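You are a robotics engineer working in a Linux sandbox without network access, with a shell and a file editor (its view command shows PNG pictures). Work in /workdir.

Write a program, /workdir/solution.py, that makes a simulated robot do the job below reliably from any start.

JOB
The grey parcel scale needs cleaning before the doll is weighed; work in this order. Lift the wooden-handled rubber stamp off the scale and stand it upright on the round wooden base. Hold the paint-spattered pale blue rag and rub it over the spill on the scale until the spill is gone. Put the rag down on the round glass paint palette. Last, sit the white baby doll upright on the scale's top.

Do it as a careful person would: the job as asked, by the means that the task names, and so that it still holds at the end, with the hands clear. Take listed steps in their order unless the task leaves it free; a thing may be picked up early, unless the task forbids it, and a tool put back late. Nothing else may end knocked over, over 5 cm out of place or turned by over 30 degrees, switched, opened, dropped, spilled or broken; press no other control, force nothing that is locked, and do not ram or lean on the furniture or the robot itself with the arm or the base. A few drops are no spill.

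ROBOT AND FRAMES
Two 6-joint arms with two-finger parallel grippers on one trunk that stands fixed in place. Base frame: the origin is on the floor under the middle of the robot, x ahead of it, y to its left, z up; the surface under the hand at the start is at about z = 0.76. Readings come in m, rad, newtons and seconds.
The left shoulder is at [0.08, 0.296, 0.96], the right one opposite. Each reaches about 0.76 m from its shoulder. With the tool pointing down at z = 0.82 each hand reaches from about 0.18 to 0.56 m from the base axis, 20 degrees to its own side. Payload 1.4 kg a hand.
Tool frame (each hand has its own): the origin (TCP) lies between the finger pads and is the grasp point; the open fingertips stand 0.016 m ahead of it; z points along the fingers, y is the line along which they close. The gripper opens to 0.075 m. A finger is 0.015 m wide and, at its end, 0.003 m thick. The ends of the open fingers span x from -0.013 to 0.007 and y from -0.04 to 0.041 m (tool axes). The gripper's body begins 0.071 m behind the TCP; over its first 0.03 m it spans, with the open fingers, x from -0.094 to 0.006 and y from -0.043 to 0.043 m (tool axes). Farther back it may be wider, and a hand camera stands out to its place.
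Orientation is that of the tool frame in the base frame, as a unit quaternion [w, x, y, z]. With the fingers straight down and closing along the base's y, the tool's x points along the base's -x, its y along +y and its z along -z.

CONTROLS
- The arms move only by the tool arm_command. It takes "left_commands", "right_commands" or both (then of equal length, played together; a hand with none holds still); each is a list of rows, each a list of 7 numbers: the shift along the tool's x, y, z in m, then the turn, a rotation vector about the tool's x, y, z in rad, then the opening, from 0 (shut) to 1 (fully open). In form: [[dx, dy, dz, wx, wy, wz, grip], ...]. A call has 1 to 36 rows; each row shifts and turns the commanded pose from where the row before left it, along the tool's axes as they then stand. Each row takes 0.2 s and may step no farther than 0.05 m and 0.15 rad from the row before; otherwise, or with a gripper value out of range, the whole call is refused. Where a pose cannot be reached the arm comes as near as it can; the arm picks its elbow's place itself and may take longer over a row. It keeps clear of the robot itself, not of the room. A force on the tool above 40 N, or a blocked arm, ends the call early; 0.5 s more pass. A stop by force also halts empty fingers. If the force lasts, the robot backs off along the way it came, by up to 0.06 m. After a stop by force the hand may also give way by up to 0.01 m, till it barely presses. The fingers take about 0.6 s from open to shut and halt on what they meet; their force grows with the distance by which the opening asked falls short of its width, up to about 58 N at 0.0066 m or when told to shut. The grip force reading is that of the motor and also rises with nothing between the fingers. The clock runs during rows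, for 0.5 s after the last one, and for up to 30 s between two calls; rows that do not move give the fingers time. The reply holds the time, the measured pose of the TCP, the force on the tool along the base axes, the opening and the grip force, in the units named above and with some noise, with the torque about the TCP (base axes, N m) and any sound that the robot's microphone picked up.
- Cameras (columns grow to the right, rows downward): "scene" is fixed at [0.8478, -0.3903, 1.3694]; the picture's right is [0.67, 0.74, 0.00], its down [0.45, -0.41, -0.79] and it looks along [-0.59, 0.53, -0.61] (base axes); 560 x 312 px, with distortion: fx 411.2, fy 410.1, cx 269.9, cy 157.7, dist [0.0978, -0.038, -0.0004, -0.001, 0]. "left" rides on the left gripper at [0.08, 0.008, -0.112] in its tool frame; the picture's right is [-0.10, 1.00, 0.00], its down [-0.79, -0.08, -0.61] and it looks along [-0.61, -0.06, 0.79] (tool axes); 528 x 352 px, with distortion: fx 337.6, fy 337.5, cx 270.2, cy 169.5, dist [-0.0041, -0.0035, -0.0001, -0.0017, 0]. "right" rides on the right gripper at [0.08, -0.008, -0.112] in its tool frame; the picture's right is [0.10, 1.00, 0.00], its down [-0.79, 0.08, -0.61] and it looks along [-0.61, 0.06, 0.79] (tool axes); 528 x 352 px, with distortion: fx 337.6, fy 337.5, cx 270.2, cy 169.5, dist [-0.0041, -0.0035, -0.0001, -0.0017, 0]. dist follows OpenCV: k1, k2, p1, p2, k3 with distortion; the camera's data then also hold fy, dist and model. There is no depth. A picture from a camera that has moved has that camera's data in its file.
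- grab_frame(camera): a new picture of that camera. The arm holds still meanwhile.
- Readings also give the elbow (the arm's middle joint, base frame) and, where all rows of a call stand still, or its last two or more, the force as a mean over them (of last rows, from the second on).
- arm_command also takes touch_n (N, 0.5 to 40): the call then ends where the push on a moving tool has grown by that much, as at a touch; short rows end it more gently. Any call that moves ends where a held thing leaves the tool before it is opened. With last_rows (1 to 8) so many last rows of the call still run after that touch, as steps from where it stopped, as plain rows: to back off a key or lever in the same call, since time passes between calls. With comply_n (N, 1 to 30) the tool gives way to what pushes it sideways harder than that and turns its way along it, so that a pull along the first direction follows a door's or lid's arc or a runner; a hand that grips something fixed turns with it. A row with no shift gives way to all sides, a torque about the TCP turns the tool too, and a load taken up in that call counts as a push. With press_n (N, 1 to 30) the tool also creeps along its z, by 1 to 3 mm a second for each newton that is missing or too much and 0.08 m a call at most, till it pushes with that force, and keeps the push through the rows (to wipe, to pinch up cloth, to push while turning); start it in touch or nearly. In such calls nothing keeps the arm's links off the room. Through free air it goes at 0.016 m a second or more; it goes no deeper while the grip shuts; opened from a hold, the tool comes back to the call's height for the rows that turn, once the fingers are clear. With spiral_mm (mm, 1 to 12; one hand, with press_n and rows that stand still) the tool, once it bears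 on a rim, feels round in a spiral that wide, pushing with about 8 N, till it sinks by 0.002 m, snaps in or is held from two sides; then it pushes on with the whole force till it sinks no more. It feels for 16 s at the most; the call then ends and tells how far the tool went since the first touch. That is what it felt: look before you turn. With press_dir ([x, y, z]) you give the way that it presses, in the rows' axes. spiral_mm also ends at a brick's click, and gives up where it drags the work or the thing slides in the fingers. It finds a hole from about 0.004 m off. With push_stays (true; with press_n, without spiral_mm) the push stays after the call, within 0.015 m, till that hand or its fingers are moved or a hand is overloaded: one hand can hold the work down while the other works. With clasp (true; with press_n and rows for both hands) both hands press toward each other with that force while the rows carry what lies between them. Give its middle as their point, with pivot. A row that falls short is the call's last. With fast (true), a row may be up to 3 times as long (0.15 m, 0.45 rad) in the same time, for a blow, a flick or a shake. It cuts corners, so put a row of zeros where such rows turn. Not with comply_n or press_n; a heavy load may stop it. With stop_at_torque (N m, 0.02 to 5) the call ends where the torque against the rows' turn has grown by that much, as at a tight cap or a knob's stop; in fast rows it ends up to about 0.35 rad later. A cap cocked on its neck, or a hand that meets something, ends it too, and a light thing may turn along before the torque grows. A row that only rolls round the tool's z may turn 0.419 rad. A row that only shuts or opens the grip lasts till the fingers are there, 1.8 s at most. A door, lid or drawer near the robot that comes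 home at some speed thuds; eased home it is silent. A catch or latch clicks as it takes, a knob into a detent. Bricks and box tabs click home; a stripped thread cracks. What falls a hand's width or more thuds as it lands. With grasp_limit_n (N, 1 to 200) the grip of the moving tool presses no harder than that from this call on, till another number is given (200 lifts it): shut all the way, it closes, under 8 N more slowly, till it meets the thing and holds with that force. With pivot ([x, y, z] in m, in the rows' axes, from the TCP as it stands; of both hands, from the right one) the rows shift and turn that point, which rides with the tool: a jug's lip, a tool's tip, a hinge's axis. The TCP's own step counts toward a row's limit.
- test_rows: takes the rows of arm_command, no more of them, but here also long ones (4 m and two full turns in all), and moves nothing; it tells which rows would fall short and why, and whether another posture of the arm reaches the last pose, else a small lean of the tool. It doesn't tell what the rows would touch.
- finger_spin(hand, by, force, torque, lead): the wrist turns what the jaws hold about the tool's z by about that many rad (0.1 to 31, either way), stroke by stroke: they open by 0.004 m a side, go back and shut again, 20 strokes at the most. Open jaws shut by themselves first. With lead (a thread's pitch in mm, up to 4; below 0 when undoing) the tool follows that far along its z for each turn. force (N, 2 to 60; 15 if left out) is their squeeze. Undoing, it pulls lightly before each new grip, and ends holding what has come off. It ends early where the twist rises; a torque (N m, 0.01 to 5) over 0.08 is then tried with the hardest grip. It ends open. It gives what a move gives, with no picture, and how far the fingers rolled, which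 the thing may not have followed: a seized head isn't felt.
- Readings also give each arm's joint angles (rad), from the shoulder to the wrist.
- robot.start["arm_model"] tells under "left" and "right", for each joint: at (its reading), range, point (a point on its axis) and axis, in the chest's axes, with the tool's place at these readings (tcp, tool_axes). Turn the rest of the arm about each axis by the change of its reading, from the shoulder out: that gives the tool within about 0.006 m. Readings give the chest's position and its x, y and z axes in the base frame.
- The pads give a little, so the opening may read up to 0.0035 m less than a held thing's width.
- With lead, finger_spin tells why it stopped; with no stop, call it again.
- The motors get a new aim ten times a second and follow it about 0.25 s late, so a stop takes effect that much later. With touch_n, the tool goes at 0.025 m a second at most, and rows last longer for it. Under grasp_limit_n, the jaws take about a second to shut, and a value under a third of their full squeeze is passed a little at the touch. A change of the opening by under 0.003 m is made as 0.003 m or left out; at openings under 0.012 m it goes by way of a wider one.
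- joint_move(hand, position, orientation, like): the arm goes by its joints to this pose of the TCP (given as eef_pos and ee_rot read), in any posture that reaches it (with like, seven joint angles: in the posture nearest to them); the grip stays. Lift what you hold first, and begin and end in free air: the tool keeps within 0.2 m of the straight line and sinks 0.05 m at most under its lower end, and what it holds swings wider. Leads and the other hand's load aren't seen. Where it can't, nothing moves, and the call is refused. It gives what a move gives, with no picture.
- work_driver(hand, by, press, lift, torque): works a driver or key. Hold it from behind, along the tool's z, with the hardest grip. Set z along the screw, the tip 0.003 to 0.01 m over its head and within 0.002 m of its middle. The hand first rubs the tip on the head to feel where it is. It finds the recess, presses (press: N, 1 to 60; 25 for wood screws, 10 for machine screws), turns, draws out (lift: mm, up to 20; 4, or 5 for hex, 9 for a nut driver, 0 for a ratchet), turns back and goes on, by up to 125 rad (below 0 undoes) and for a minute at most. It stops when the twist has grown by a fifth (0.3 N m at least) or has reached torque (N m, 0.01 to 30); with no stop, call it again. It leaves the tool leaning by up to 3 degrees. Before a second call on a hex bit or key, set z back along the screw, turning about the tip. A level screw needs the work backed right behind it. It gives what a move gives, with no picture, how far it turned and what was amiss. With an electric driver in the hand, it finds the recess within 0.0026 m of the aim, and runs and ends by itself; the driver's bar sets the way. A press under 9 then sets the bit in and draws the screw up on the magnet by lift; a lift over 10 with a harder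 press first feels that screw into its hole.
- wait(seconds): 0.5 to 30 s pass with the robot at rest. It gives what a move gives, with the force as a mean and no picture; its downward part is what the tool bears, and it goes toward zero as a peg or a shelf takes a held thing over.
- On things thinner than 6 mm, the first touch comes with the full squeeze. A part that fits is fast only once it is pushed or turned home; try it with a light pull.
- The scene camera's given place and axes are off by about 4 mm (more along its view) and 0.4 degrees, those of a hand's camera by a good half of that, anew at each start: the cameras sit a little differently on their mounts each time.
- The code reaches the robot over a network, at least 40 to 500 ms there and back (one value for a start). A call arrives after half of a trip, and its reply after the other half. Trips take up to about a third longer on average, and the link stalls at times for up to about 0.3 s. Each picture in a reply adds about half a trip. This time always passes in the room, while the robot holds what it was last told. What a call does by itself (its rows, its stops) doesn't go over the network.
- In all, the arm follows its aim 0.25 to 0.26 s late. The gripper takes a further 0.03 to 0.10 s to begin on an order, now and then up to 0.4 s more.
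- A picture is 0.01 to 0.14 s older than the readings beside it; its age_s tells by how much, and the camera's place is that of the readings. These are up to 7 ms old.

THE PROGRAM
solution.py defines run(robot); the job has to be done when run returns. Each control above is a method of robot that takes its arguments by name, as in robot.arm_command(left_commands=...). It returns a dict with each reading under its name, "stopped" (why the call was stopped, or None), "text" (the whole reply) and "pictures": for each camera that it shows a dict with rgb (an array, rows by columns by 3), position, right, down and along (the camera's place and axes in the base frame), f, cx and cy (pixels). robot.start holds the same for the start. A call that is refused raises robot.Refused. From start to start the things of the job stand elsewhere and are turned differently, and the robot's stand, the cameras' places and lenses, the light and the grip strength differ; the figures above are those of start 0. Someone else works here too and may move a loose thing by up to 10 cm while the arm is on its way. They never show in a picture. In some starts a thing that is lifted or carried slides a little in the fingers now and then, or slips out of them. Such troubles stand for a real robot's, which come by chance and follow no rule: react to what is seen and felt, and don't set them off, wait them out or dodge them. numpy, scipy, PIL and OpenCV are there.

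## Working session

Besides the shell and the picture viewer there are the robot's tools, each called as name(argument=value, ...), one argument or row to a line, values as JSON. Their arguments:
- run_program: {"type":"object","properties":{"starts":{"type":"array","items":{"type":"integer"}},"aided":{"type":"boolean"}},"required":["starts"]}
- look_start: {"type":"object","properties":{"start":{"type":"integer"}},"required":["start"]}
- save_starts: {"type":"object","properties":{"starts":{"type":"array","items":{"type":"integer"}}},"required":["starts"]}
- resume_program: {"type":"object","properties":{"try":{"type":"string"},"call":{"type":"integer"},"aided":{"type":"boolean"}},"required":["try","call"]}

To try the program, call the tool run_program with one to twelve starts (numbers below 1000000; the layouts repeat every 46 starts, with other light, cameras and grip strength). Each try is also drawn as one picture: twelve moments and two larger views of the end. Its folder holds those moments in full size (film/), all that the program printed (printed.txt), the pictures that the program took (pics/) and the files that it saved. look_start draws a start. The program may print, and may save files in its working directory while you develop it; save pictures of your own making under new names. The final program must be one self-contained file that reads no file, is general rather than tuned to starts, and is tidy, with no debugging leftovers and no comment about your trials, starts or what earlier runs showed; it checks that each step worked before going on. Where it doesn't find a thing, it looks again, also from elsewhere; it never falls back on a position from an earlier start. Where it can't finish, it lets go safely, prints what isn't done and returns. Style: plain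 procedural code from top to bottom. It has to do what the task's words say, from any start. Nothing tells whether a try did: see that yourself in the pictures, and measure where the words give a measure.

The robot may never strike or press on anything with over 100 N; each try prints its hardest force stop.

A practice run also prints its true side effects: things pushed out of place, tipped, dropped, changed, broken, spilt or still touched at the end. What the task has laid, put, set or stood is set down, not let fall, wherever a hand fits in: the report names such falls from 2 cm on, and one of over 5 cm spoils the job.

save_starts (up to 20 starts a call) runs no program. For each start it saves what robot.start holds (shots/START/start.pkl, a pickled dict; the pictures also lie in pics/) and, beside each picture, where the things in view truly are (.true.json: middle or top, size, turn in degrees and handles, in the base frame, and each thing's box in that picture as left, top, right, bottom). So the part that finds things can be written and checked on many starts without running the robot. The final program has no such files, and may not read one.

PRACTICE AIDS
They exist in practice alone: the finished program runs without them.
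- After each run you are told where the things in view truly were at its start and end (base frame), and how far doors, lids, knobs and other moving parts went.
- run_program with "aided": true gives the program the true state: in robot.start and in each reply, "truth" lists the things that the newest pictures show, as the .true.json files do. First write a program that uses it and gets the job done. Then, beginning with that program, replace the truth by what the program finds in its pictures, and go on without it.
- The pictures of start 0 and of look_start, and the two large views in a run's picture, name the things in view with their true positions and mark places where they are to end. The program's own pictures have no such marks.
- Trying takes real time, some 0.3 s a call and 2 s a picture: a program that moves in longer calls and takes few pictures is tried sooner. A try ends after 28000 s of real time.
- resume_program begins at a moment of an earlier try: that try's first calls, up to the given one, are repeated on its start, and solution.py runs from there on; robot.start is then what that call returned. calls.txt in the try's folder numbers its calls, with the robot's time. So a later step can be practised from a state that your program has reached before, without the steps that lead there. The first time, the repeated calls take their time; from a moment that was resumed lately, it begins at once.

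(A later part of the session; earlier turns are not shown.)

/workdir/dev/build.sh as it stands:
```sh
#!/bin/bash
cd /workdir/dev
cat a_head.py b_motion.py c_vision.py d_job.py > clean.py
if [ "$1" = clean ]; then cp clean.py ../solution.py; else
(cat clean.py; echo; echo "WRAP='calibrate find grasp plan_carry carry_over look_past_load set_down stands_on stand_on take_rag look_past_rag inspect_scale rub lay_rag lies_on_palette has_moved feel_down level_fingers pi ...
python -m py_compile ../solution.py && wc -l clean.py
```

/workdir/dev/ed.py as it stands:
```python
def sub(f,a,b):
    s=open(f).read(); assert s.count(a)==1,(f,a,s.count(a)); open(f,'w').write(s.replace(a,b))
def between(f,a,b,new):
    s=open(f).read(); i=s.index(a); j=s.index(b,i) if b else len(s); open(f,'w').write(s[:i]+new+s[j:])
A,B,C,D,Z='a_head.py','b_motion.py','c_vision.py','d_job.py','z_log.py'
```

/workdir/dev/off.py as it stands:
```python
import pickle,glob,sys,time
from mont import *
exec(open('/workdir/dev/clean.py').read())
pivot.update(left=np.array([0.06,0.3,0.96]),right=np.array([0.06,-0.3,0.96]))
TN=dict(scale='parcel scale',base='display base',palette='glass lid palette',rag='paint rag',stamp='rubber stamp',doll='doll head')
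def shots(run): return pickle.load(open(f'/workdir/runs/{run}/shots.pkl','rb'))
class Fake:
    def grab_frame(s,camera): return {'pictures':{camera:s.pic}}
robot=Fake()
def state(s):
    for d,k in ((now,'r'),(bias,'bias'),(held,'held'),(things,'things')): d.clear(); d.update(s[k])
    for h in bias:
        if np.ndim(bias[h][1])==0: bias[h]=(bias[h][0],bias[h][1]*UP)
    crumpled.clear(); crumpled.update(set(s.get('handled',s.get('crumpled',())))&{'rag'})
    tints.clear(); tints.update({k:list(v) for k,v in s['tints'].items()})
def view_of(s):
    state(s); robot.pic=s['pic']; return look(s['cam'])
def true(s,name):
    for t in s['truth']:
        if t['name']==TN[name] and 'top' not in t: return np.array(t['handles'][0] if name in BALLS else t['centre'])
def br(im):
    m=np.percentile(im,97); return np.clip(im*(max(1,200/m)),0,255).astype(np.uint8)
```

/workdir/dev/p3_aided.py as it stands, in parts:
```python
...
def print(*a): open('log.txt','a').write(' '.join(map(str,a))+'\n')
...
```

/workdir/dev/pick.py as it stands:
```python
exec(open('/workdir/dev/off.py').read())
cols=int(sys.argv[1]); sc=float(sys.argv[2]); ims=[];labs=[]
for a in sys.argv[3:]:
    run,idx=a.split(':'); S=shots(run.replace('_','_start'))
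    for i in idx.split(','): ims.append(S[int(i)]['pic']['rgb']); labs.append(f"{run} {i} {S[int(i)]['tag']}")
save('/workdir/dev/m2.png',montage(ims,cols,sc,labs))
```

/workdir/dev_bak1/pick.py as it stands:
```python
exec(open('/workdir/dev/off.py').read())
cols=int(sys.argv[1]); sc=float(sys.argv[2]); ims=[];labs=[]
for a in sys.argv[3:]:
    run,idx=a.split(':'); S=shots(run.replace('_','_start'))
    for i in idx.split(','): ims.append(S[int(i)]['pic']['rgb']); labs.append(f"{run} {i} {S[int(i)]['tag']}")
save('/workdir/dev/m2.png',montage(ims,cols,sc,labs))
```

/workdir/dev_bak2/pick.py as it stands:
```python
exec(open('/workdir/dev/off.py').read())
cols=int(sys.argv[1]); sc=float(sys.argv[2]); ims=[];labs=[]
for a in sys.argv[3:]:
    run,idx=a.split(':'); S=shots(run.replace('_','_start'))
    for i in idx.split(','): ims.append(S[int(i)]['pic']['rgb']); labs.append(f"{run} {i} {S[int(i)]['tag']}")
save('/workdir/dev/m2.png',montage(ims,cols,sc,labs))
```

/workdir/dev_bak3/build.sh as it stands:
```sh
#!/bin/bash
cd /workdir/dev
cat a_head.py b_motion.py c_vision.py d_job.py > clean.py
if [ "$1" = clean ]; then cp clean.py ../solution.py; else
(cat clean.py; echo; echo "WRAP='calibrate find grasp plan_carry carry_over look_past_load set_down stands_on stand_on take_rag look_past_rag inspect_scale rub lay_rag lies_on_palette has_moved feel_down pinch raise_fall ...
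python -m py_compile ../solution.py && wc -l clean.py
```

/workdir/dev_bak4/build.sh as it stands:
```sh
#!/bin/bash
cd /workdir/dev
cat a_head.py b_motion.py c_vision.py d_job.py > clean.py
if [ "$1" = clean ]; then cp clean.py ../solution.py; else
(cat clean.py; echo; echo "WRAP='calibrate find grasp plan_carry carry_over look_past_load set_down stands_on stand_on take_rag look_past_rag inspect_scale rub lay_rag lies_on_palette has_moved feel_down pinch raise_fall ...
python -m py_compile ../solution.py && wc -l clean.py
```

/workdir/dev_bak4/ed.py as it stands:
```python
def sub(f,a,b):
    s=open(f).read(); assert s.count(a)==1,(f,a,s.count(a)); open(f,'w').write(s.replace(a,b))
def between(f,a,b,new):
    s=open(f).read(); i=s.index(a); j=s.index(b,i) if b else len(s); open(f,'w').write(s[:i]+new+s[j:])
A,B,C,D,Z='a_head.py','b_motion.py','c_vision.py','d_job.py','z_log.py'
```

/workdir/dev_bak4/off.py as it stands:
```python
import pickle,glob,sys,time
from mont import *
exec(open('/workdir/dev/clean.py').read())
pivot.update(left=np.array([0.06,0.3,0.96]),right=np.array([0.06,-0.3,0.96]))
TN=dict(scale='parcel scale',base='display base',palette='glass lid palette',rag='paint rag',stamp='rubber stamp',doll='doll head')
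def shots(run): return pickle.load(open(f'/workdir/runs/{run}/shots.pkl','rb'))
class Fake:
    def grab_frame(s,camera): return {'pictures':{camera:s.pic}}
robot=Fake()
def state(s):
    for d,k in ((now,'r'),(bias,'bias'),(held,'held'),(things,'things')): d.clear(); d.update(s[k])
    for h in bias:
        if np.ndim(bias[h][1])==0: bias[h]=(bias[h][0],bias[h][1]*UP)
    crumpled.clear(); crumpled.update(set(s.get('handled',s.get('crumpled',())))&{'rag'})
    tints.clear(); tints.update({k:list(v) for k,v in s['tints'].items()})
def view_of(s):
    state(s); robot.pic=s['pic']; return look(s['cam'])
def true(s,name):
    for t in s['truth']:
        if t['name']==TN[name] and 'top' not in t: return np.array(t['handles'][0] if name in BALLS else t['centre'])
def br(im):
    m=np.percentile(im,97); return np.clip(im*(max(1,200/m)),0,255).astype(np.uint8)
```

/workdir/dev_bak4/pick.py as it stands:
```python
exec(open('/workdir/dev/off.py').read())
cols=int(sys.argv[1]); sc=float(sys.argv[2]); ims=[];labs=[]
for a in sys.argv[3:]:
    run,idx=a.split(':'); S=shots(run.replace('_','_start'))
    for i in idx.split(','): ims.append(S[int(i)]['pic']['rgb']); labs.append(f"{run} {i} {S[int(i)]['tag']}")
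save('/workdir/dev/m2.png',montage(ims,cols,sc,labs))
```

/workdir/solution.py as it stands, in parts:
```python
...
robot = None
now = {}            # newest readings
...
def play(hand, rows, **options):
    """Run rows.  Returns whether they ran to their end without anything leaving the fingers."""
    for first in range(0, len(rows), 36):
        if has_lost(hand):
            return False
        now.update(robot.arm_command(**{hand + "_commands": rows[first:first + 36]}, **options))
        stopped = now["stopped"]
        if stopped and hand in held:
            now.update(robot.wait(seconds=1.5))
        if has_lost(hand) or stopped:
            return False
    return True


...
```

```bash
cd /workdir; sed -n '/< take_rag/,/> lay_rag/p' runs/033_start121/log.txt | cut -c1-160 | grep -v -E '> (find|has_moved|feel_down|look_past)|< find'; cd dev; python pick.py 3 0.72 033_121:0,25,43,44,45,49
```

```text
 111.2 < take_rag True tcp [0.256, 0.413, 0.946] op 0.0022 53.7 Fz -2.5
 112.0 > inspect_scale right
 116.2   spot scale #21 right [0.281, 0.178, 0.778, -0.007] r [0.83] other 0.2 shift [0 0 0] err [1 8 9] 0.5s
 118.2  spot scale #22 right [0.281, 0.173, 0.78, -0.005] r [0.77] other 0.24 shift [ 0 -4  2] err [ 1  3 11] 0.5s
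 122.9 < inspect_scale <(6052, 3)> tcp [0.229, -0.441, 0.979] op 0.0749 0.1 Fz 2.2
 122.9 > rub left <(18, 3)>
 125.3   spot scale #23 left [0.279, 0.172, 0.78, -0.012] r [0.79] other 0.1 shift [-2 -2 -1] err [-1  2 11] 0.5s
 125.3  < look_past_rag True tcp [0.212, 0.318, 0.977] op 0.0022 54.3 Fz 2.8
 130.7   spot scale #24 scene [0.309, 0.179, 0.777, 3.131] r [0.4] other 0.23 shift [28  5 -3] err [29  9  8] 0.5s
 130.7  < has_moved True 
 130.7 < rub False tcp [0.296, 0.172, 0.825] op 0.0022 54.1 Fz 2.2
 137.7 > inspect_scale right
 141.9   spot scale #25 right [0.281, 0.177, 0.777, -0.011] r [0.79] other 0.16 shift [-29   3  -3] err [1 7 8] 0.5s
 143.8  spot scale #26 right [0.28, 0.174, 0.78, -0.005] r [0.77] other 0.19 shift [-1 -3  3] err [ 0  4 11] 0.5s
 148.3 < inspect_scale <(6208, 3)> tcp [0.232, -0.441, 0.976] op 0.0749 0.0 Fz -0.8
 148.3 > rub left <(20, 3)>
 150.7   spot scale #27 left [0.278, 0.172, 0.779, -0.015] r [0.81] other 0.11 shift [-2 -2 -1] err [-2  2 10] 0.4s
 150.7  < look_past_rag True tcp [0.215, 0.317, 0.975] op 0.0022 53.8 Fz -0.7
 157.1   spot scale #28 scene [0.296, 0.177, 0.778, -0.013] r [0.38] other 0.24 shift [16  3 -3] err [16  7  9] 0.4s
 157.1  < has_moved False 
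 164.3  < feel_down True tcp [0.296, 0.172, 0.8] op 0.0022 54.1 Fz 12.1
 186.6 < rub True tcp [0.337, 0.167, 0.797] op 0.0022 53.7 Fz 5.3
 194.0 > inspect_scale right
 198.2   spot scale #29 right [0.28, 0.178, 0.778, -0.008] r [0.82] other 0.11 shift [ 0  4 -3] err [0 8 9] 0.5s
 200.1  spot scale #30 right [0.281, 0.174, 0.78, -0.008] r [0.77] other 0.18 shift [ 1 -4  3] err [ 1  4 11] 0.5s
 204.6 < inspect_scale <(649, 3)> tcp [0.231, -0.445, 0.978] op 0.0749 0.0 Fz 1.8
 204.6 > rub left <(12, 3)>
 207.0   spot scale #31 left [0.279, 0.171, 0.78, -0.014] r [0.8] other 0.22 shift [-3 -3 -1] err [-1  1 11] 0.5s
 207.0  < look_past_rag True tcp [0.212, 0.316, 0.976] op 0.0022 54.5 Fz 1.9
 211.4   spot scale #32 scene [0.297, 0.177, 0.778, -0.014] r [0.32] other 0.22 shift [16  3 -2] err [17  7  9] 0.4s
 211.4  < has_moved False 
 217.1  < feel_down True tcp [0.284, 0.206, 0.805] op 0.0022 54.1 Fz 6.4
 228.1 < rub True tcp [0.291, 0.214, 0.804] op 0.0022 54.7 Fz 6.1
 233.6 > inspect_scale right
 237.8   spot scale #33 right [0.28, 0.178, 0.778, -0.008] r [0.8] other 0.05 shift [-1  4 -3] err [0 8 9] 0.5s
 239.8  spot scale #34 right [0.281, 0.173, 0.78, -0.006] r [0.77] other 0.16 shift [ 1 -4  3] err [ 1  3 11] 0.5s
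 244.3 < inspect_scale [] tcp [0.23, -0.443, 0.979] op 0.0749 0.1 Fz 0.1
 244.3 > lay_rag left
```

View /workdir/dev/m2.png

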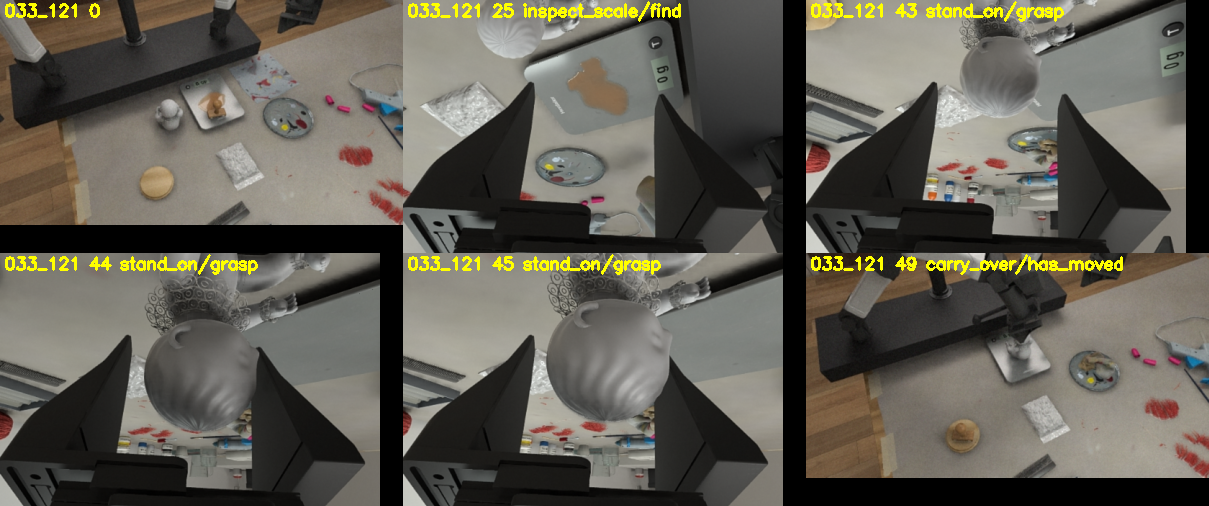

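```bash
cd /workdir/dev; cat > /tmp/e.py <<'EOF'
exec(open('ed.py').read())
sub(B,'''            now.update(robot.wait(seconds=1.5))
''','''            now.update(robot.wait(seconds=1.5))         # emptied fingers take this long to shut
''')
EOF
python /tmp/e.py; ./build.sh clean; cd ..; rm -rf dev_bak4; cp -r dev dev_bak4; cp solution.py solution_clean_v1.py; awk 'length>120{print FILENAME": "FNR": "length}' solution.py; grep -n -E 'open\(|pickle|truth|log\(' solution.py; python - <<'EOF'
import ast,re
src=open('/workdir/solution.py').read(); t=ast.parse(src)
names=[n.name for n in t.body if isinstance(n,ast.FunctionDef)]
for n in t.body:
    if isinstance(n,ast.Assign):
        for x in n.targets: names+=[e.id for e in (x.elts if isinstance(x,ast.Tuple) else [x])]
print('unused:',[n for n in names if len(re.findall(r'\b'+n+r'\b',src))<2])
EOF
tail -50 solution.py
```

```text
1107 clean.py
377:    logs = np.log(cv2.GaussianBlur(rgb, (0, 0), 0.8) + 3.0)
unused: ['run']
    for name in ("scale", "base", "palette", "rag", "doll"):
        spot(view, name, np.array([0.42, 0.05, TABLE]), 0.42)
    overview.update(things)
    if not (calibrate("left") and find("palette", "left") and park("left") and calibrate("right")):
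        return False
    things["stamp"] = np.append(on_scale(PAN) + STANDS["stamp"] * UP, 0.0)
    return bool(find("doll", "right"))


def clear_hand(hand):
    """Put down what the hand still holds, and take it away."""
    if held.get(hand) == "rag":
        point = pose(hand)[0]
        move(hand, at_height(point, floor(point) + 0.04), step=0.02)
        let_go(hand)
    elif hand in held:
        set_down(hand)
    return park(hand)


def attempt(step, *arguments):
    """Whether a step works; it doesn't if the robot refuses one of its calls."""
    try:
        return step(*arguments)
    except robot.Refused as refusal:
        print("The robot refused a call:", refusal)
        return False


def run(the_robot):
    global robot
    robot = the_robot
    for record in (now, held, bias, tints, things, overview, crumpled):
        record.clear()
    now.update(robot.start)
    for hand in HANDS:
        grip[hand] = 1.0
        pivot[hand] = at_height(robot.start["arm_model"][hand]["point"][0], now["chest position"][2])

    steps = [("find the things", prepare),
             ("stand the stamp on the wooden base", lambda: stand_on("right", "stamp", "base", 0.025)),
             ("wipe the spill off the scale", lambda: park("right") and wipe_scale("left", "right")),
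             ("put the rag on the palette", lambda: lay_rag("left")),
             ("sit the doll on the scale", lambda: park("left") and stand_on("right", "doll", "scale", 0.035))]
    while steps and attempt(steps[0][1]):
        print("Done:", steps.pop(0)[0])
    for task, _ in steps:
        print("Not done:", task)
    for hand in HANDS:
        attempt(clear_hand, hand)
```

run_program(
  starts=[32,33,34,35,36,37,38,39,40,41,42,43],
)

```text
start 32: the program ran to its end; ended at 329 s after 223 calls; force stops 0; side effects: none; picture: runs/034_start32/film.png
truly, at the start (base frame, m): rubber stamp middle [0.336, 0.119, 0.817], turned -158.0 degrees; display base top [0.528, -0.129, 0.771], turned -176.0 degrees; paint rag middle [0.253, 0.358, 0.761], its own corners [[0.143, 0.451, 0.761], [0.158, 0.254, 0.761], [0.356, 0.268, 0.761], [0.341, 0.465, 0.761]], 100% lying open; glass lid palette middle [0.481, 0.348, 0.768], turned -87.0 degrees; baby doll middle [0.269, -0.058, 0.795], turned 172.0 degrees; parcel scale pan top [0.298, 0.12, 0.778], turned -90.0 degrees; doll head middle [0.269, -0.06, 0.86], turned to -0.0 degrees (shut 0.0, open 90.0); doll right arm middle [0.232, -0.071, 0.805], turned to -0.0 degrees (shut 0.0, open 60.0); doll left arm middle [0.301, -0.081, 0.805], turned to -0.0 degrees (shut 0.0, open 60.0); doll right leg middle [0.239, -0.085, 0.771], turned to -0.0 degrees (shut 0.0, open 80.0); doll left leg middle [0.29, -0.092, 0.771], turned to -0.0 degrees (shut 0.0, open 80.0); parcel scale tare button middle [0.194, 0.065, 0.779], slid to -0.0 (shut 0.0, open 0.002); parcel scale middle [0.28, 0.12, 0.769], turned -90.0 degrees; silicone finger cap middle [0.448, 0.507, 0.767], turned 161.0 degrees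; silicone finger cap middle [0.5, 0.523, 0.767], turned -137.0 degrees; moss bag middle [0.529, 0.09, 0.77]
truly, at the end (base frame, m): rubber stamp middle [0.526, -0.128, 0.811], turned 166.0 degrees; display base top [0.528, -0.129, 0.771], turned -176.0 degrees; paint rag middle [0.487, 0.34, 0.788], its own corners [[0.494, 0.32, 0.775], [0.47, 0.327, 0.777], [0.449, 0.335, 0.775], [0.544, 0.36, 0.774]], 20% lying open; glass lid palette middle [0.481, 0.348, 0.768], turned -87.0 degrees; baby doll middle [0.302, 0.121, 0.813], turned -176.0 degrees; parcel scale pan top [0.298, 0.12, 0.778], turned -90.0 degrees; silicone finger cap middle [0.448, 0.507, 0.767], turned 161.0 degrees; doll head middle [0.302, 0.119, 0.878], turned to -0.0 degrees (shut 0.0, open 90.0); silicone finger cap middle [0.5, 0.523, 0.767], turned -137.0 degrees; doll right arm middle [0.269, 0.1, 0.823], turned to -0.0 degrees (shut 0.0, open 60.0); parcel scale middle [0.28, 0.12, 0.769], turned -90.0 degrees; doll left arm middle [0.338, 0.105, 0.823], turned to -0.0 degrees (shut 0.0, open 60.0); silicone finger cap middle [0.53, 0.601, 0.767], turned -161.0 degrees; doll right leg middle [0.279, 0.088, 0.789], turned to 0.0 degrees (shut 0.0, open 80.0); parcel scale tare button middle [0.194, 0.065, 0.779], slid to -0.0 (shut 0.0, open 0.002); glue gun trigger middle [0.563, 0.649, 0.777], turned to -0.0 degrees (shut 0.0, open 17.0)
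truly, parts that move: doll head turns from 0 (shut) to 90 (open) degrees: -0 at the start, -0 to -0 on the way, -0 at the end; doll right arm turns from 0 (shut) to 60 (open) degrees: -0 at the start, -0 to -0 on the way, -0 at the end; doll left arm turns from 0 (shut) to 60 (open) degrees: -0 at the start, -0 to -0 on the way, -0 at the end; doll right leg turns from 0 (shut) to 80 (open) degrees: -0 at the start, -0 to -0 on the way, 0 at the end; doll left leg turns from 0 (shut) to 80 (open) degrees: -0 at the start, -0 to -0 on the way, 0 at the end; parcel scale tare button slides from 0 (shut) to 2 (open) mm: -0 at the start, -0 to -0 on the way, -0 at the end; glue gun trigger turns from 0 (shut) to 17 (open) degrees: -0 at the start, -0 to -0 on the way, -0 at the end; glue gun stand turns from 70 (shut) to 0 (open) degrees: 0 at the start, 0 to 0 on the way, 0 at the end
Done: find the things
Done: stand the stamp on the wooden base
Done: wipe the spill off the scale
Done: put the rag on the palette
Done: sit the doll on the scale

start 33: the program ran to its end; ended at 242 s after 177 calls; force stops 0; side effects: none; picture: runs/034_start33/film.png
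truly, at the start (base frame, m): rubber stamp middle [0.339, 0.083, 0.817], turned -34.0 degrees; display base top [0.473, -0.11, 0.771], turned 117.0 degrees; paint rag middle [0.253, 0.308, 0.761], its own corners [[0.143, 0.401, 0.761], [0.158, 0.204, 0.761], [0.356, 0.218, 0.761], [0.341, 0.415, 0.761]], 100% lying open; glass lid palette middle [0.491, 0.323, 0.768], turned -76.0 degrees; baby doll middle [0.317, -0.245, 0.795], turned 67.0 degrees; parcel scale pan top [0.298, 0.07, 0.778], turned -90.0 degrees; doll head middle [0.315, -0.244, 0.86], turned to -0.0 degrees (shut 0.0, open 90.0); doll right arm middle [0.314, -0.206, 0.805], turned to -0.0 degrees (shut 0.0, open 60.0); doll right leg middle [0.298, -0.209, 0.771], turned to -0.0 degrees (shut 0.0, open 80.0); display base middle [0.473, -0.11, 0.766], turned 117.0 degrees; parcel scale tare button middle [0.194, 0.015, 0.779], slid to -0.0 (shut 0.0, open 0.002); parcel scale middle [0.28, 0.07, 0.769], turned -90.0 degrees; doll left arm middle [0.286, -0.27, 0.805], turned to -0.0 degrees (shut 0.0, open 60.0); doll left leg middle [0.278, -0.256, 0.771], turned to -0.0 degrees (shut 0.0, open 80.0); moss bag middle [0.529, 0.04, 0.77]; yarn comb middle [0.67, -0.09, 0.762], turned -82.0 degrees
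truly, at the end (base frame, m): rubber stamp middle [0.467, -0.11, 0.811], turned -63.0 degrees; display base top [0.473, -0.11, 0.771], turned 117.0 degrees; paint rag middle [0.489, 0.337, 0.787], its own corners [[0.481, 0.358, 0.775], [0.428, 0.382, 0.767], [0.488, 0.327, 0.777], [0.52, 0.396, 0.77]], 22% lying open; glass lid palette middle [0.491, 0.323, 0.768], turned -76.0 degrees; baby doll middle [0.301, 0.073, 0.813], turned 113.0 degrees; parcel scale pan top [0.298, 0.07, 0.778], turned -90.0 degrees; silicone finger cap middle [0.448, 0.457, 0.767], turned 161.0 degrees; silicone finger cap middle [0.5, 0.473, 0.767], turned -137.0 degrees; doll right arm middle [0.27, 0.098, 0.823], turned to -0.0 degrees (shut 0.0, open 60.0); doll head middle [0.299, 0.073, 0.878], turned to -0.1 degrees (shut 0.0, open 90.0); silicone finger cap middle [0.53, 0.551, 0.767], turned -161.0 degrees; doll right leg middle [0.262, 0.085, 0.789], turned to 0.0 degrees (shut 0.0, open 80.0); parcel scale middle [0.28, 0.07, 0.769], turned -90.0 degrees; glue gun trigger middle [0.563, 0.599, 0.777], turned to -0.0 degrees (shut 0.0, open 17.0); doll left arm middle [0.297, 0.034, 0.823], turned to -0.0 degrees (shut 0.0, open 60.0); glue gun switch middle [0.573, 0.644, 0.795], slid to 0.008 (shut 0.0, open 0.008)
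truly, parts that move: doll head turns from 0 (shut) to 90 (open) degrees: -0 at the start, -0.1 to -0 on the way, -0.1 at the end; doll right arm turns from 0 (shut) to 60 (open) degrees: -0 at the start, -0 to -0 on the way, -0 at the end; doll right leg turns from 0 (shut) to 80 (open) degrees: -0 at the start, -0 to -0 on the way, 0 at the end; parcel scale tare button slides from 0 (shut) to 2 (open) mm: -0 at the start, -0 to -0 on the way, -0 at the end; doll left arm turns from 0 (shut) to 60 (open) degrees: -0 at the start, -0 to -0 on the way, -0 at the end; doll left leg turns from 0 (shut) to 80 (open) degrees: -0 at the start, -0 to -0 on the way, 0 at the end; glue gun trigger turns from 0 (shut) to 17 (open) degrees: -0 at the start, -0 to -0 on the way, -0 at the end; loaded glue stick slides from 0 (shut) to 110 (open) mm: 0 at the start, 0 to 0 on the way, 0 at the end
Done: find the things
Done: stand the stamp on the wooden base
Done: wipe the spill off the scale
Done: put the rag on the palette
Done: sit the doll on the scale

start 34: the program ran to its end; ended at 336 s after 195 calls; force stops 0; side effects: none; picture: runs/034_start34/film.png
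truly, at the start (base frame, m): rubber stamp middle [0.331, 0.066, 0.817], turned 123.0 degrees; display base top [0.487, -0.08, 0.771], turned 42.0 degrees; paint rag middle [0.253, 0.308, 0.761], its own corners [[0.143, 0.401, 0.761], [0.158, 0.204, 0.761], [0.356, 0.218, 0.761], [0.341, 0.415, 0.761]], 100% lying open; glass lid palette middle [0.476, 0.316, 0.768], turned 156.0 degrees; baby doll middle [0.286, -0.093, 0.795], turned 67.0 degrees; parcel scale pan top [0.298, 0.07, 0.778], turned -90.0 degrees; doll head middle [0.284, -0.092, 0.86], turned to -0.0 degrees (shut 0.0, open 90.0); doll right arm middle [0.283, -0.054, 0.805], turned to -0.0 degrees (shut 0.0, open 60.0); doll left arm middle [0.256, -0.118, 0.805], turned to -0.0 degrees (shut 0.0, open 60.0); doll right leg middle [0.267, -0.057, 0.771], turned to 0.0 degrees (shut 0.0, open 80.0); doll left leg middle [0.247, -0.104, 0.771], turned to 0.0 degrees (shut 0.0, open 80.0); parcel scale tare button middle [0.194, 0.015, 0.779], slid to -0.0 (shut 0.0, open 0.002); parcel scale middle [0.28, 0.07, 0.769], turned -90.0 degrees; display base middle [0.487, -0.08, 0.766], turned 42.0 degrees; silicone finger cap middle [0.448, 0.458, 0.767], turned 161.0 degrees; moss bag middle [0.529, 0.04, 0.77]
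truly, at the end (base frame, m): rubber stamp middle [0.484, -0.091, 0.811], turned 96.0 degrees; display base top [0.487, -0.08, 0.771], turned 42.0 degrees; paint rag middle [0.471, 0.335, 0.786], its own corners [[0.443, 0.325, 0.783], [0.408, 0.329, 0.78], [0.512, 0.302, 0.775], [0.559, 0.347, 0.766]], 24% lying open; glass lid palette middle [0.476, 0.316, 0.768], turned 156.0 degrees; baby doll middle [0.301, 0.075, 0.813], turned 83.0 degrees; parcel scale pan top [0.298, 0.07, 0.778], turned -90.0 degrees; silicone finger cap middle [0.448, 0.458, 0.767], turned 161.0 degrees; silicone finger cap middle [0.5, 0.473, 0.767], turned -137.0 degrees; silicone finger cap middle [0.53, 0.551, 0.767], turned -161.0 degrees; doll right arm middle [0.287, 0.111, 0.823], turned to -0.0 degrees (shut 0.0, open 60.0); doll head middle [0.299, 0.075, 0.878], turned to 0.0 degrees (shut 0.0, open 90.0); doll right leg middle [0.273, 0.104, 0.789], turned to 0.0 degrees (shut 0.0, open 80.0); glue gun trigger middle [0.563, 0.6, 0.777], turned to -0.0 degrees (shut 0.0, open 17.0); hot glue gun middle [0.579, 0.592, 0.777], turned -30.0 degrees; parcel scale middle [0.28, 0.07, 0.769], turned -90.0 degrees; doll left leg middle [0.267, 0.053, 0.789], turned to 0.0 degrees (shut 0.0, open 80.0)
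truly, parts that move: doll head turns from 0 (shut) to 90 (open) degrees: -0 at the start, -0 to -0 on the way, 0 at the end; doll right arm turns from 0 (shut) to 60 (open) degrees: -0 at the start, -0 to -0 on the way, -0 at the end; doll left arm turns from 0 (shut) to 60 (open) degrees: -0 at the start, -0 to -0 on the way, -0 at the end; doll right leg turns from 0 (shut) to 80 (open) degrees: 0 at the start, 0 to 0 on the way, 0 at the end; doll left leg turns from 0 (shut) to 80 (open) degrees: 0 at the start, 0 to 0 on the way, 0 at the end; parcel scale tare button slides from 0 (shut) to 2 (open) mm: -0 at the start, -0 to -0 on the way, -0 at the end; glue gun trigger turns from 0 (shut) to 17 (open) degrees: -0 at the start, -0 to -0 on the way, -0 at the end; loaded glue stick slides from 0 (shut) to 110 (open) mm: 0 at the start, 0 to 0 on the way, 0 at the end
Done: find the things
Done: stand the stamp on the wooden base
Done: wipe the spill off the scale
Done: put the rag on the palette
Done: sit the doll on the scale

start 35: the program ran to its end; ended at 262 s after 205 calls; force stops 0; side effects: none; picture: runs/034_start35/film.png
truly, at the start (base frame, m): rubber stamp middle [0.339, 0.16, 0.817], turned -14.0 degrees; display base top [0.434, 0.002, 0.771], turned -75.0 degrees; paint rag middle [0.253, 0.408, 0.761], its own corners [[0.143, 0.501, 0.761], [0.158, 0.304, 0.761], [0.356, 0.318, 0.761], [0.341, 0.515, 0.761]], 100% lying open; glass lid palette middle [0.478, 0.418, 0.768], turned -105.0 degrees; baby doll middle [0.277, -0.061, 0.795], turned -71.0 degrees; parcel scale pan top [0.298, 0.17, 0.778], turned -90.0 degrees; doll head middle [0.279, -0.06, 0.86], turned to 0.0 degrees (shut 0.0, open 90.0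); doll left arm middle [0.283, -0.022, 0.805], turned to -0.0 degrees (shut 0.0, open 60.0); doll left leg middle [0.298, -0.027, 0.771], turned to -0.0 degrees (shut 0.0, open 80.0); doll right arm middle [0.306, -0.088, 0.805], turned to -0.0 degrees (shut 0.0, open 60.0); parcel scale tare button middle [0.194, 0.115, 0.779], slid to -0.0 (shut 0.0, open 0.002); doll right leg middle [0.315, -0.075, 0.771], turned to -0.0 degrees (shut 0.0, open 80.0); parcel scale middle [0.28, 0.17, 0.769], turned -90.0 degrees; display base middle [0.434, 0.002, 0.766], turned -75.0 degrees; silicone finger cap middle [0.448, 0.557, 0.767], turned 161.0 degrees; silicone finger cap middle [0.5, 0.573, 0.767], turned -137.0 degrees
truly, at the end (base frame, m): rubber stamp middle [0.433, -0.005, 0.811], turned -16.0 degrees; display base top [0.434, 0.002, 0.771], turned -75.0 degrees; paint rag middle [0.492, 0.389, 0.786], its own corners [[0.51, 0.427, 0.775], [0.461, 0.371, 0.775], [0.461, 0.407, 0.777], [0.51, 0.455, 0.774]], 21% lying open; glass lid palette middle [0.478, 0.418, 0.768], turned -105.0 degrees; baby doll middle [0.301, 0.172, 0.813], turned -56.0 degrees; parcel scale pan top [0.298, 0.17, 0.778], turned -90.0 degrees; doll left arm middle [0.297, 0.211, 0.823], turned to -0.0 degrees (shut 0.0, open 60.0); doll head middle [0.303, 0.173, 0.878], turned to -0.1 degrees (shut 0.0, open 90.0); doll left leg middle [0.313, 0.211, 0.789], turned to 0.0 degrees (shut 0.0, open 80.0); silicone finger cap middle [0.448, 0.557, 0.767], turned 161.0 degrees; parcel scale middle [0.28, 0.17, 0.769], turned -90.0 degrees; doll right arm middle [0.336, 0.154, 0.823], turned to -0.0 degrees (shut 0.0, open 60.0); doll right leg middle [0.342, 0.169, 0.789], turned to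 0.0 degrees (shut 0.0, open 80.0); silicone finger cap middle [0.5, 0.573, 0.767], turned -137.0 degrees; parcel scale tare button middle [0.194, 0.115, 0.779], slid to -0.0 (shut 0.0, open 0.002); silicone finger cap middle [0.53, 0.651, 0.767], turned -161.0 degrees
truly, parts that move: doll head turns from 0 (shut) to 90 (open) degrees: 0 at the start, -0.1 to 0 on the way, -0.1 at the end; doll left arm turns from 0 (shut) to 60 (open) degrees: -0 at the start, -0 to -0 on the way, -0 at the end; doll left leg turns from 0 (shut) to 80 (open) degrees: -0 at the start, -0 to -0 on the way, 0 at the end; doll right arm turns from 0 (shut) to 60 (open) degrees: -0 at the start, -0 to -0 on the way, -0 at the end; parcel scale tare button slides from 0 (shut) to 2 (open) mm: -0 at the start, -0 to -0 on the way, -0 at the end; doll right leg turns from 0 (shut) to 80 (open) degrees: -0 at the start, -0 to -0 on the way, 0 at the end; glue gun trigger turns from 0 (shut) to 17 (open) degrees: -0 at the start, -0 to -0 on the way, -0 at the end; loaded glue stick slides from 0 (shut) to 110 (open) mm: 0 at the start, 0 to 0 on the way, 0 at the end
Done: find the things
Done: stand the stamp on the wooden base
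Done: wipe the spill off the scale
Done: put the rag on the palette
Done: sit the doll on the scale

start 36: the program ran to its end; ended at 282 s after 179 calls; force stops 0; side effects: none; picture: runs/034_start36/film.png
truly, at the start (base frame, m): rubber stamp middle [0.353, 0.137, 0.817], turned -63.0 degrees; display base top [0.407, -0.159, 0.771], turned -37.0 degrees; paint rag middle [0.253, 0.358, 0.761], its own corners [[0.143, 0.451, 0.761], [0.158, 0.254, 0.761], [0.356, 0.268, 0.761], [0.341, 0.465, 0.761]], 100% lying open; glass lid palette middle [0.52, 0.356, 0.768], turned -88.0 degrees; baby doll middle [0.215, -0.072, 0.795], turned -122.0 degrees; parcel scale pan top [0.298, 0.12, 0.778], turned -90.0 degrees; doll head middle [0.217, -0.073, 0.86], turned to -0.0 degrees (shut 0.0, open 90.0); doll left arm middle [0.249, -0.053, 0.805], turned to -0.0 degrees (shut 0.0, open 60.0); doll right arm middle [0.212, -0.111, 0.805], turned to -0.0 degrees (shut 0.0, open 60.0); doll left leg middle [0.255, -0.067, 0.771], turned to -0.0 degrees (shut 0.0, open 80.0); doll right leg middle [0.228, -0.11, 0.771], turned to -0.0 degrees (shut 0.0, open 80.0); parcel scale tare button middle [0.194, 0.065, 0.779], slid to -0.0 (shut 0.0, open 0.002); parcel scale middle [0.28, 0.12, 0.769], turned -90.0 degrees; display base middle [0.407, -0.159, 0.766], turned -37.0 degrees; moss bag middle [0.529, 0.09, 0.77]; silicone finger cap middle [0.448, 0.508, 0.767], turned 161.0 degrees
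truly, at the end (base frame, m): rubber stamp middle [0.412, -0.16, 0.811], turned -96.0 degrees; display base top [0.407, -0.159, 0.771], turned -37.0 degrees; paint rag middle [0.523, 0.347, 0.787], its own corners [[0.566, 0.369, 0.774], [0.453, 0.343, 0.771], [0.491, 0.373, 0.775], [0.612, 0.368, 0.766]], 28% lying open; glass lid palette middle [0.52, 0.356, 0.768], turned -88.0 degrees; baby doll middle [0.298, 0.115, 0.813], turned -117.0 degrees; parcel scale pan top [0.298, 0.12, 0.778], turned -90.0 degrees; silicone finger cap middle [0.448, 0.508, 0.767], turned 161.0 degrees; doll head middle [0.3, 0.114, 0.878], turned to -0.1 degrees (shut 0.0, open 90.0); doll left arm middle [0.33, 0.137, 0.823], turned to -0.0 degrees (shut 0.0, open 60.0); silicone finger cap middle [0.5, 0.523, 0.767], turned -137.0 degrees; parcel scale middle [0.28, 0.12, 0.769], turned -90.0 degrees; doll left leg middle [0.337, 0.123, 0.789], turned to 0.0 degrees (shut 0.0, open 80.0); doll right arm middle [0.299, 0.075, 0.823], turned to -0.0 degrees (shut 0.0, open 60.0); display base middle [0.407, -0.159, 0.766], turned -37.0 degrees; silicone finger cap middle [0.53, 0.601, 0.767], turned -161.0 degrees; doll right leg middle [0.314, 0.078, 0.789], turned to 0.0 degrees (shut 0.0, open 80.0)
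truly, parts that move: doll head turns from 0 (shut) to 90 (open) degrees: -0 at the start, -0.1 to -0 on the way, -0.1 at the end; doll left arm turns from 0 (shut) to 60 (open) degrees: -0 at the start, -0 to -0 on the way, -0 at the end; doll right arm turns from 0 (shut) to 60 (open) degrees: -0 at the start, -0 to -0 on the way, -0 at the end; doll left leg turns from 0 (shut) to 80 (open) degrees: -0 at the start, -0 to -0 on the way, 0 at the end; doll right leg turns from 0 (shut) to 80 (open) degrees: -0 at the start, -0 to -0 on the way, 0 at the end; parcel scale tare button slides from 0 (shut) to 2 (open) mm: -0 at the start, -0 to -0 on the way, -0 at the end; glue gun switch slides from 0 (shut) to 8 (open) mm: 8 at the start, 8 to 8 on the way, 8 at the end; glue gun trigger turns from 0 (shut) to 17 (open) degrees: -0 at the start, -0 to -0 on the way, -0 at the end
Done: find the things
Done: stand the stamp on the wooden base
Done: wipe the spill off the scale
Done: put the rag on the palette
Done: sit the doll on the scale

start 37: the program ran to its end; ended at 251 s after 176 calls; force stops 0; side effects: none; picture: runs/034_start37/film.png
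truly, at the start (base frame, m): rubber stamp middle [0.345, 0.132, 0.817], turned -136.0 degrees; display base top [0.574, -0.095, 0.771], turned -73.0 degrees; paint rag middle [0.253, 0.358, 0.761], its own corners [[0.143, 0.451, 0.761], [0.158, 0.254, 0.761], [0.356, 0.268, 0.761], [0.341, 0.465, 0.761]], 100% lying open; glass lid palette middle [0.504, 0.3, 0.768], turned 170.0 degrees; baby doll middle [0.392, -0.143, 0.795], turned 113.0 degrees; parcel scale pan top [0.298, 0.12, 0.778], turned -90.0 degrees; doll head middle [0.39, -0.144, 0.86], turned to 0.0 degrees (shut 0.0, open 90.0); doll right arm middle [0.362, -0.118, 0.805], turned to -0.0 degrees (shut 0.0, open 60.0); parcel scale middle [0.28, 0.12, 0.769], turned -90.0 degrees; doll right leg middle [0.353, -0.131, 0.771], turned to -0.0 degrees (shut 0.0, open 80.0); doll left arm middle [0.388, -0.182, 0.805], turned to -0.0 degrees (shut 0.0, open 60.0); doll left leg middle [0.373, -0.178, 0.771], turned to -0.0 degrees (shut 0.0, open 80.0); moss bag middle [0.529, 0.09, 0.77]; glue trimming middle [0.602, 0.188, 0.761], its own corners [[0.588, 0.201, 0.761], [0.603, 0.182, 0.761], [0.614, 0.18, 0.761], [0.615, 0.187, 0.761]], 100% lying open; silicone finger cap middle [0.448, 0.508, 0.767], turned 161.0 degrees; display base middle [0.574, -0.095, 0.766], turned -73.0 degrees
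truly, at the end (base frame, m): rubber stamp middle [0.565, -0.097, 0.811], turned -136.0 degrees; display base top [0.574, -0.095, 0.771], turned -73.0 degrees; paint rag middle [0.503, 0.296, 0.79], its own corners [[0.544, 0.313, 0.774], [0.454, 0.288, 0.781], [0.466, 0.313, 0.775], [0.562, 0.297, 0.775]], 22% lying open; glass lid palette middle [0.504, 0.3, 0.768], turned 170.0 degrees; baby doll middle [0.299, 0.119, 0.813], turned 150.0 degrees; parcel scale pan top [0.298, 0.12, 0.778], turned -90.0 degrees; silicone finger cap middle [0.448, 0.508, 0.767], turned 161.0 degrees; silicone finger cap middle [0.5, 0.523, 0.767], turned -137.0 degrees; doll head middle [0.298, 0.117, 0.878], turned to 0.0 degrees (shut 0.0, open 90.0); doll right arm middle [0.26, 0.12, 0.823], turned to -0.0 degrees (shut 0.0, open 60.0); parcel scale middle [0.28, 0.12, 0.769], turned -90.0 degrees; doll right leg middle [0.262, 0.105, 0.789], turned to 0.0 degrees (shut 0.0, open 80.0); doll left arm middle [0.32, 0.086, 0.823], turned to -0.0 degrees (shut 0.0, open 60.0); doll left leg middle [0.306, 0.08, 0.789], turned to 0.0 degrees (shut 0.0, open 80.0); parcel scale tare button middle [0.194, 0.065, 0.779], slid to -0.0 (shut 0.0, open 0.002)
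truly, parts that move: doll head turns from 0 (shut) to 90 (open) degrees: 0 at the start, 0 to 0 on the way, 0 at the end; doll right arm turns from 0 (shut) to 60 (open) degrees: -0 at the start, -0 to -0 on the way, -0 at the end; doll right leg turns from 0 (shut) to 80 (open) degrees: -0 at the start, -0 to -0 on the way, 0 at the end; doll left arm turns from 0 (shut) to 60 (open) degrees: -0 at the start, -0 to -0 on the way, -0 at the end; doll left leg turns from 0 (shut) to 80 (open) degrees: -0 at the start, -0 to -0 on the way, 0 at the end; parcel scale tare button slides from 0 (shut) to 2 (open) mm: -0 at the start, -0 to -0 on the way, -0 at the end; glue gun trigger turns from 0 (shut) to 17 (open) degrees: -0 at the start, -0 to -0 on the way, -0 at the end
Done: find the things
Done: stand the stamp on the wooden base
Done: wipe the spill off the scale
Done: put the rag on the palette
Done: sit the doll on the scale

start 38: the program ran to its end; ended at 211 s after 173 calls; force stops 0; side effects: none; picture: runs/034_start38/film.png
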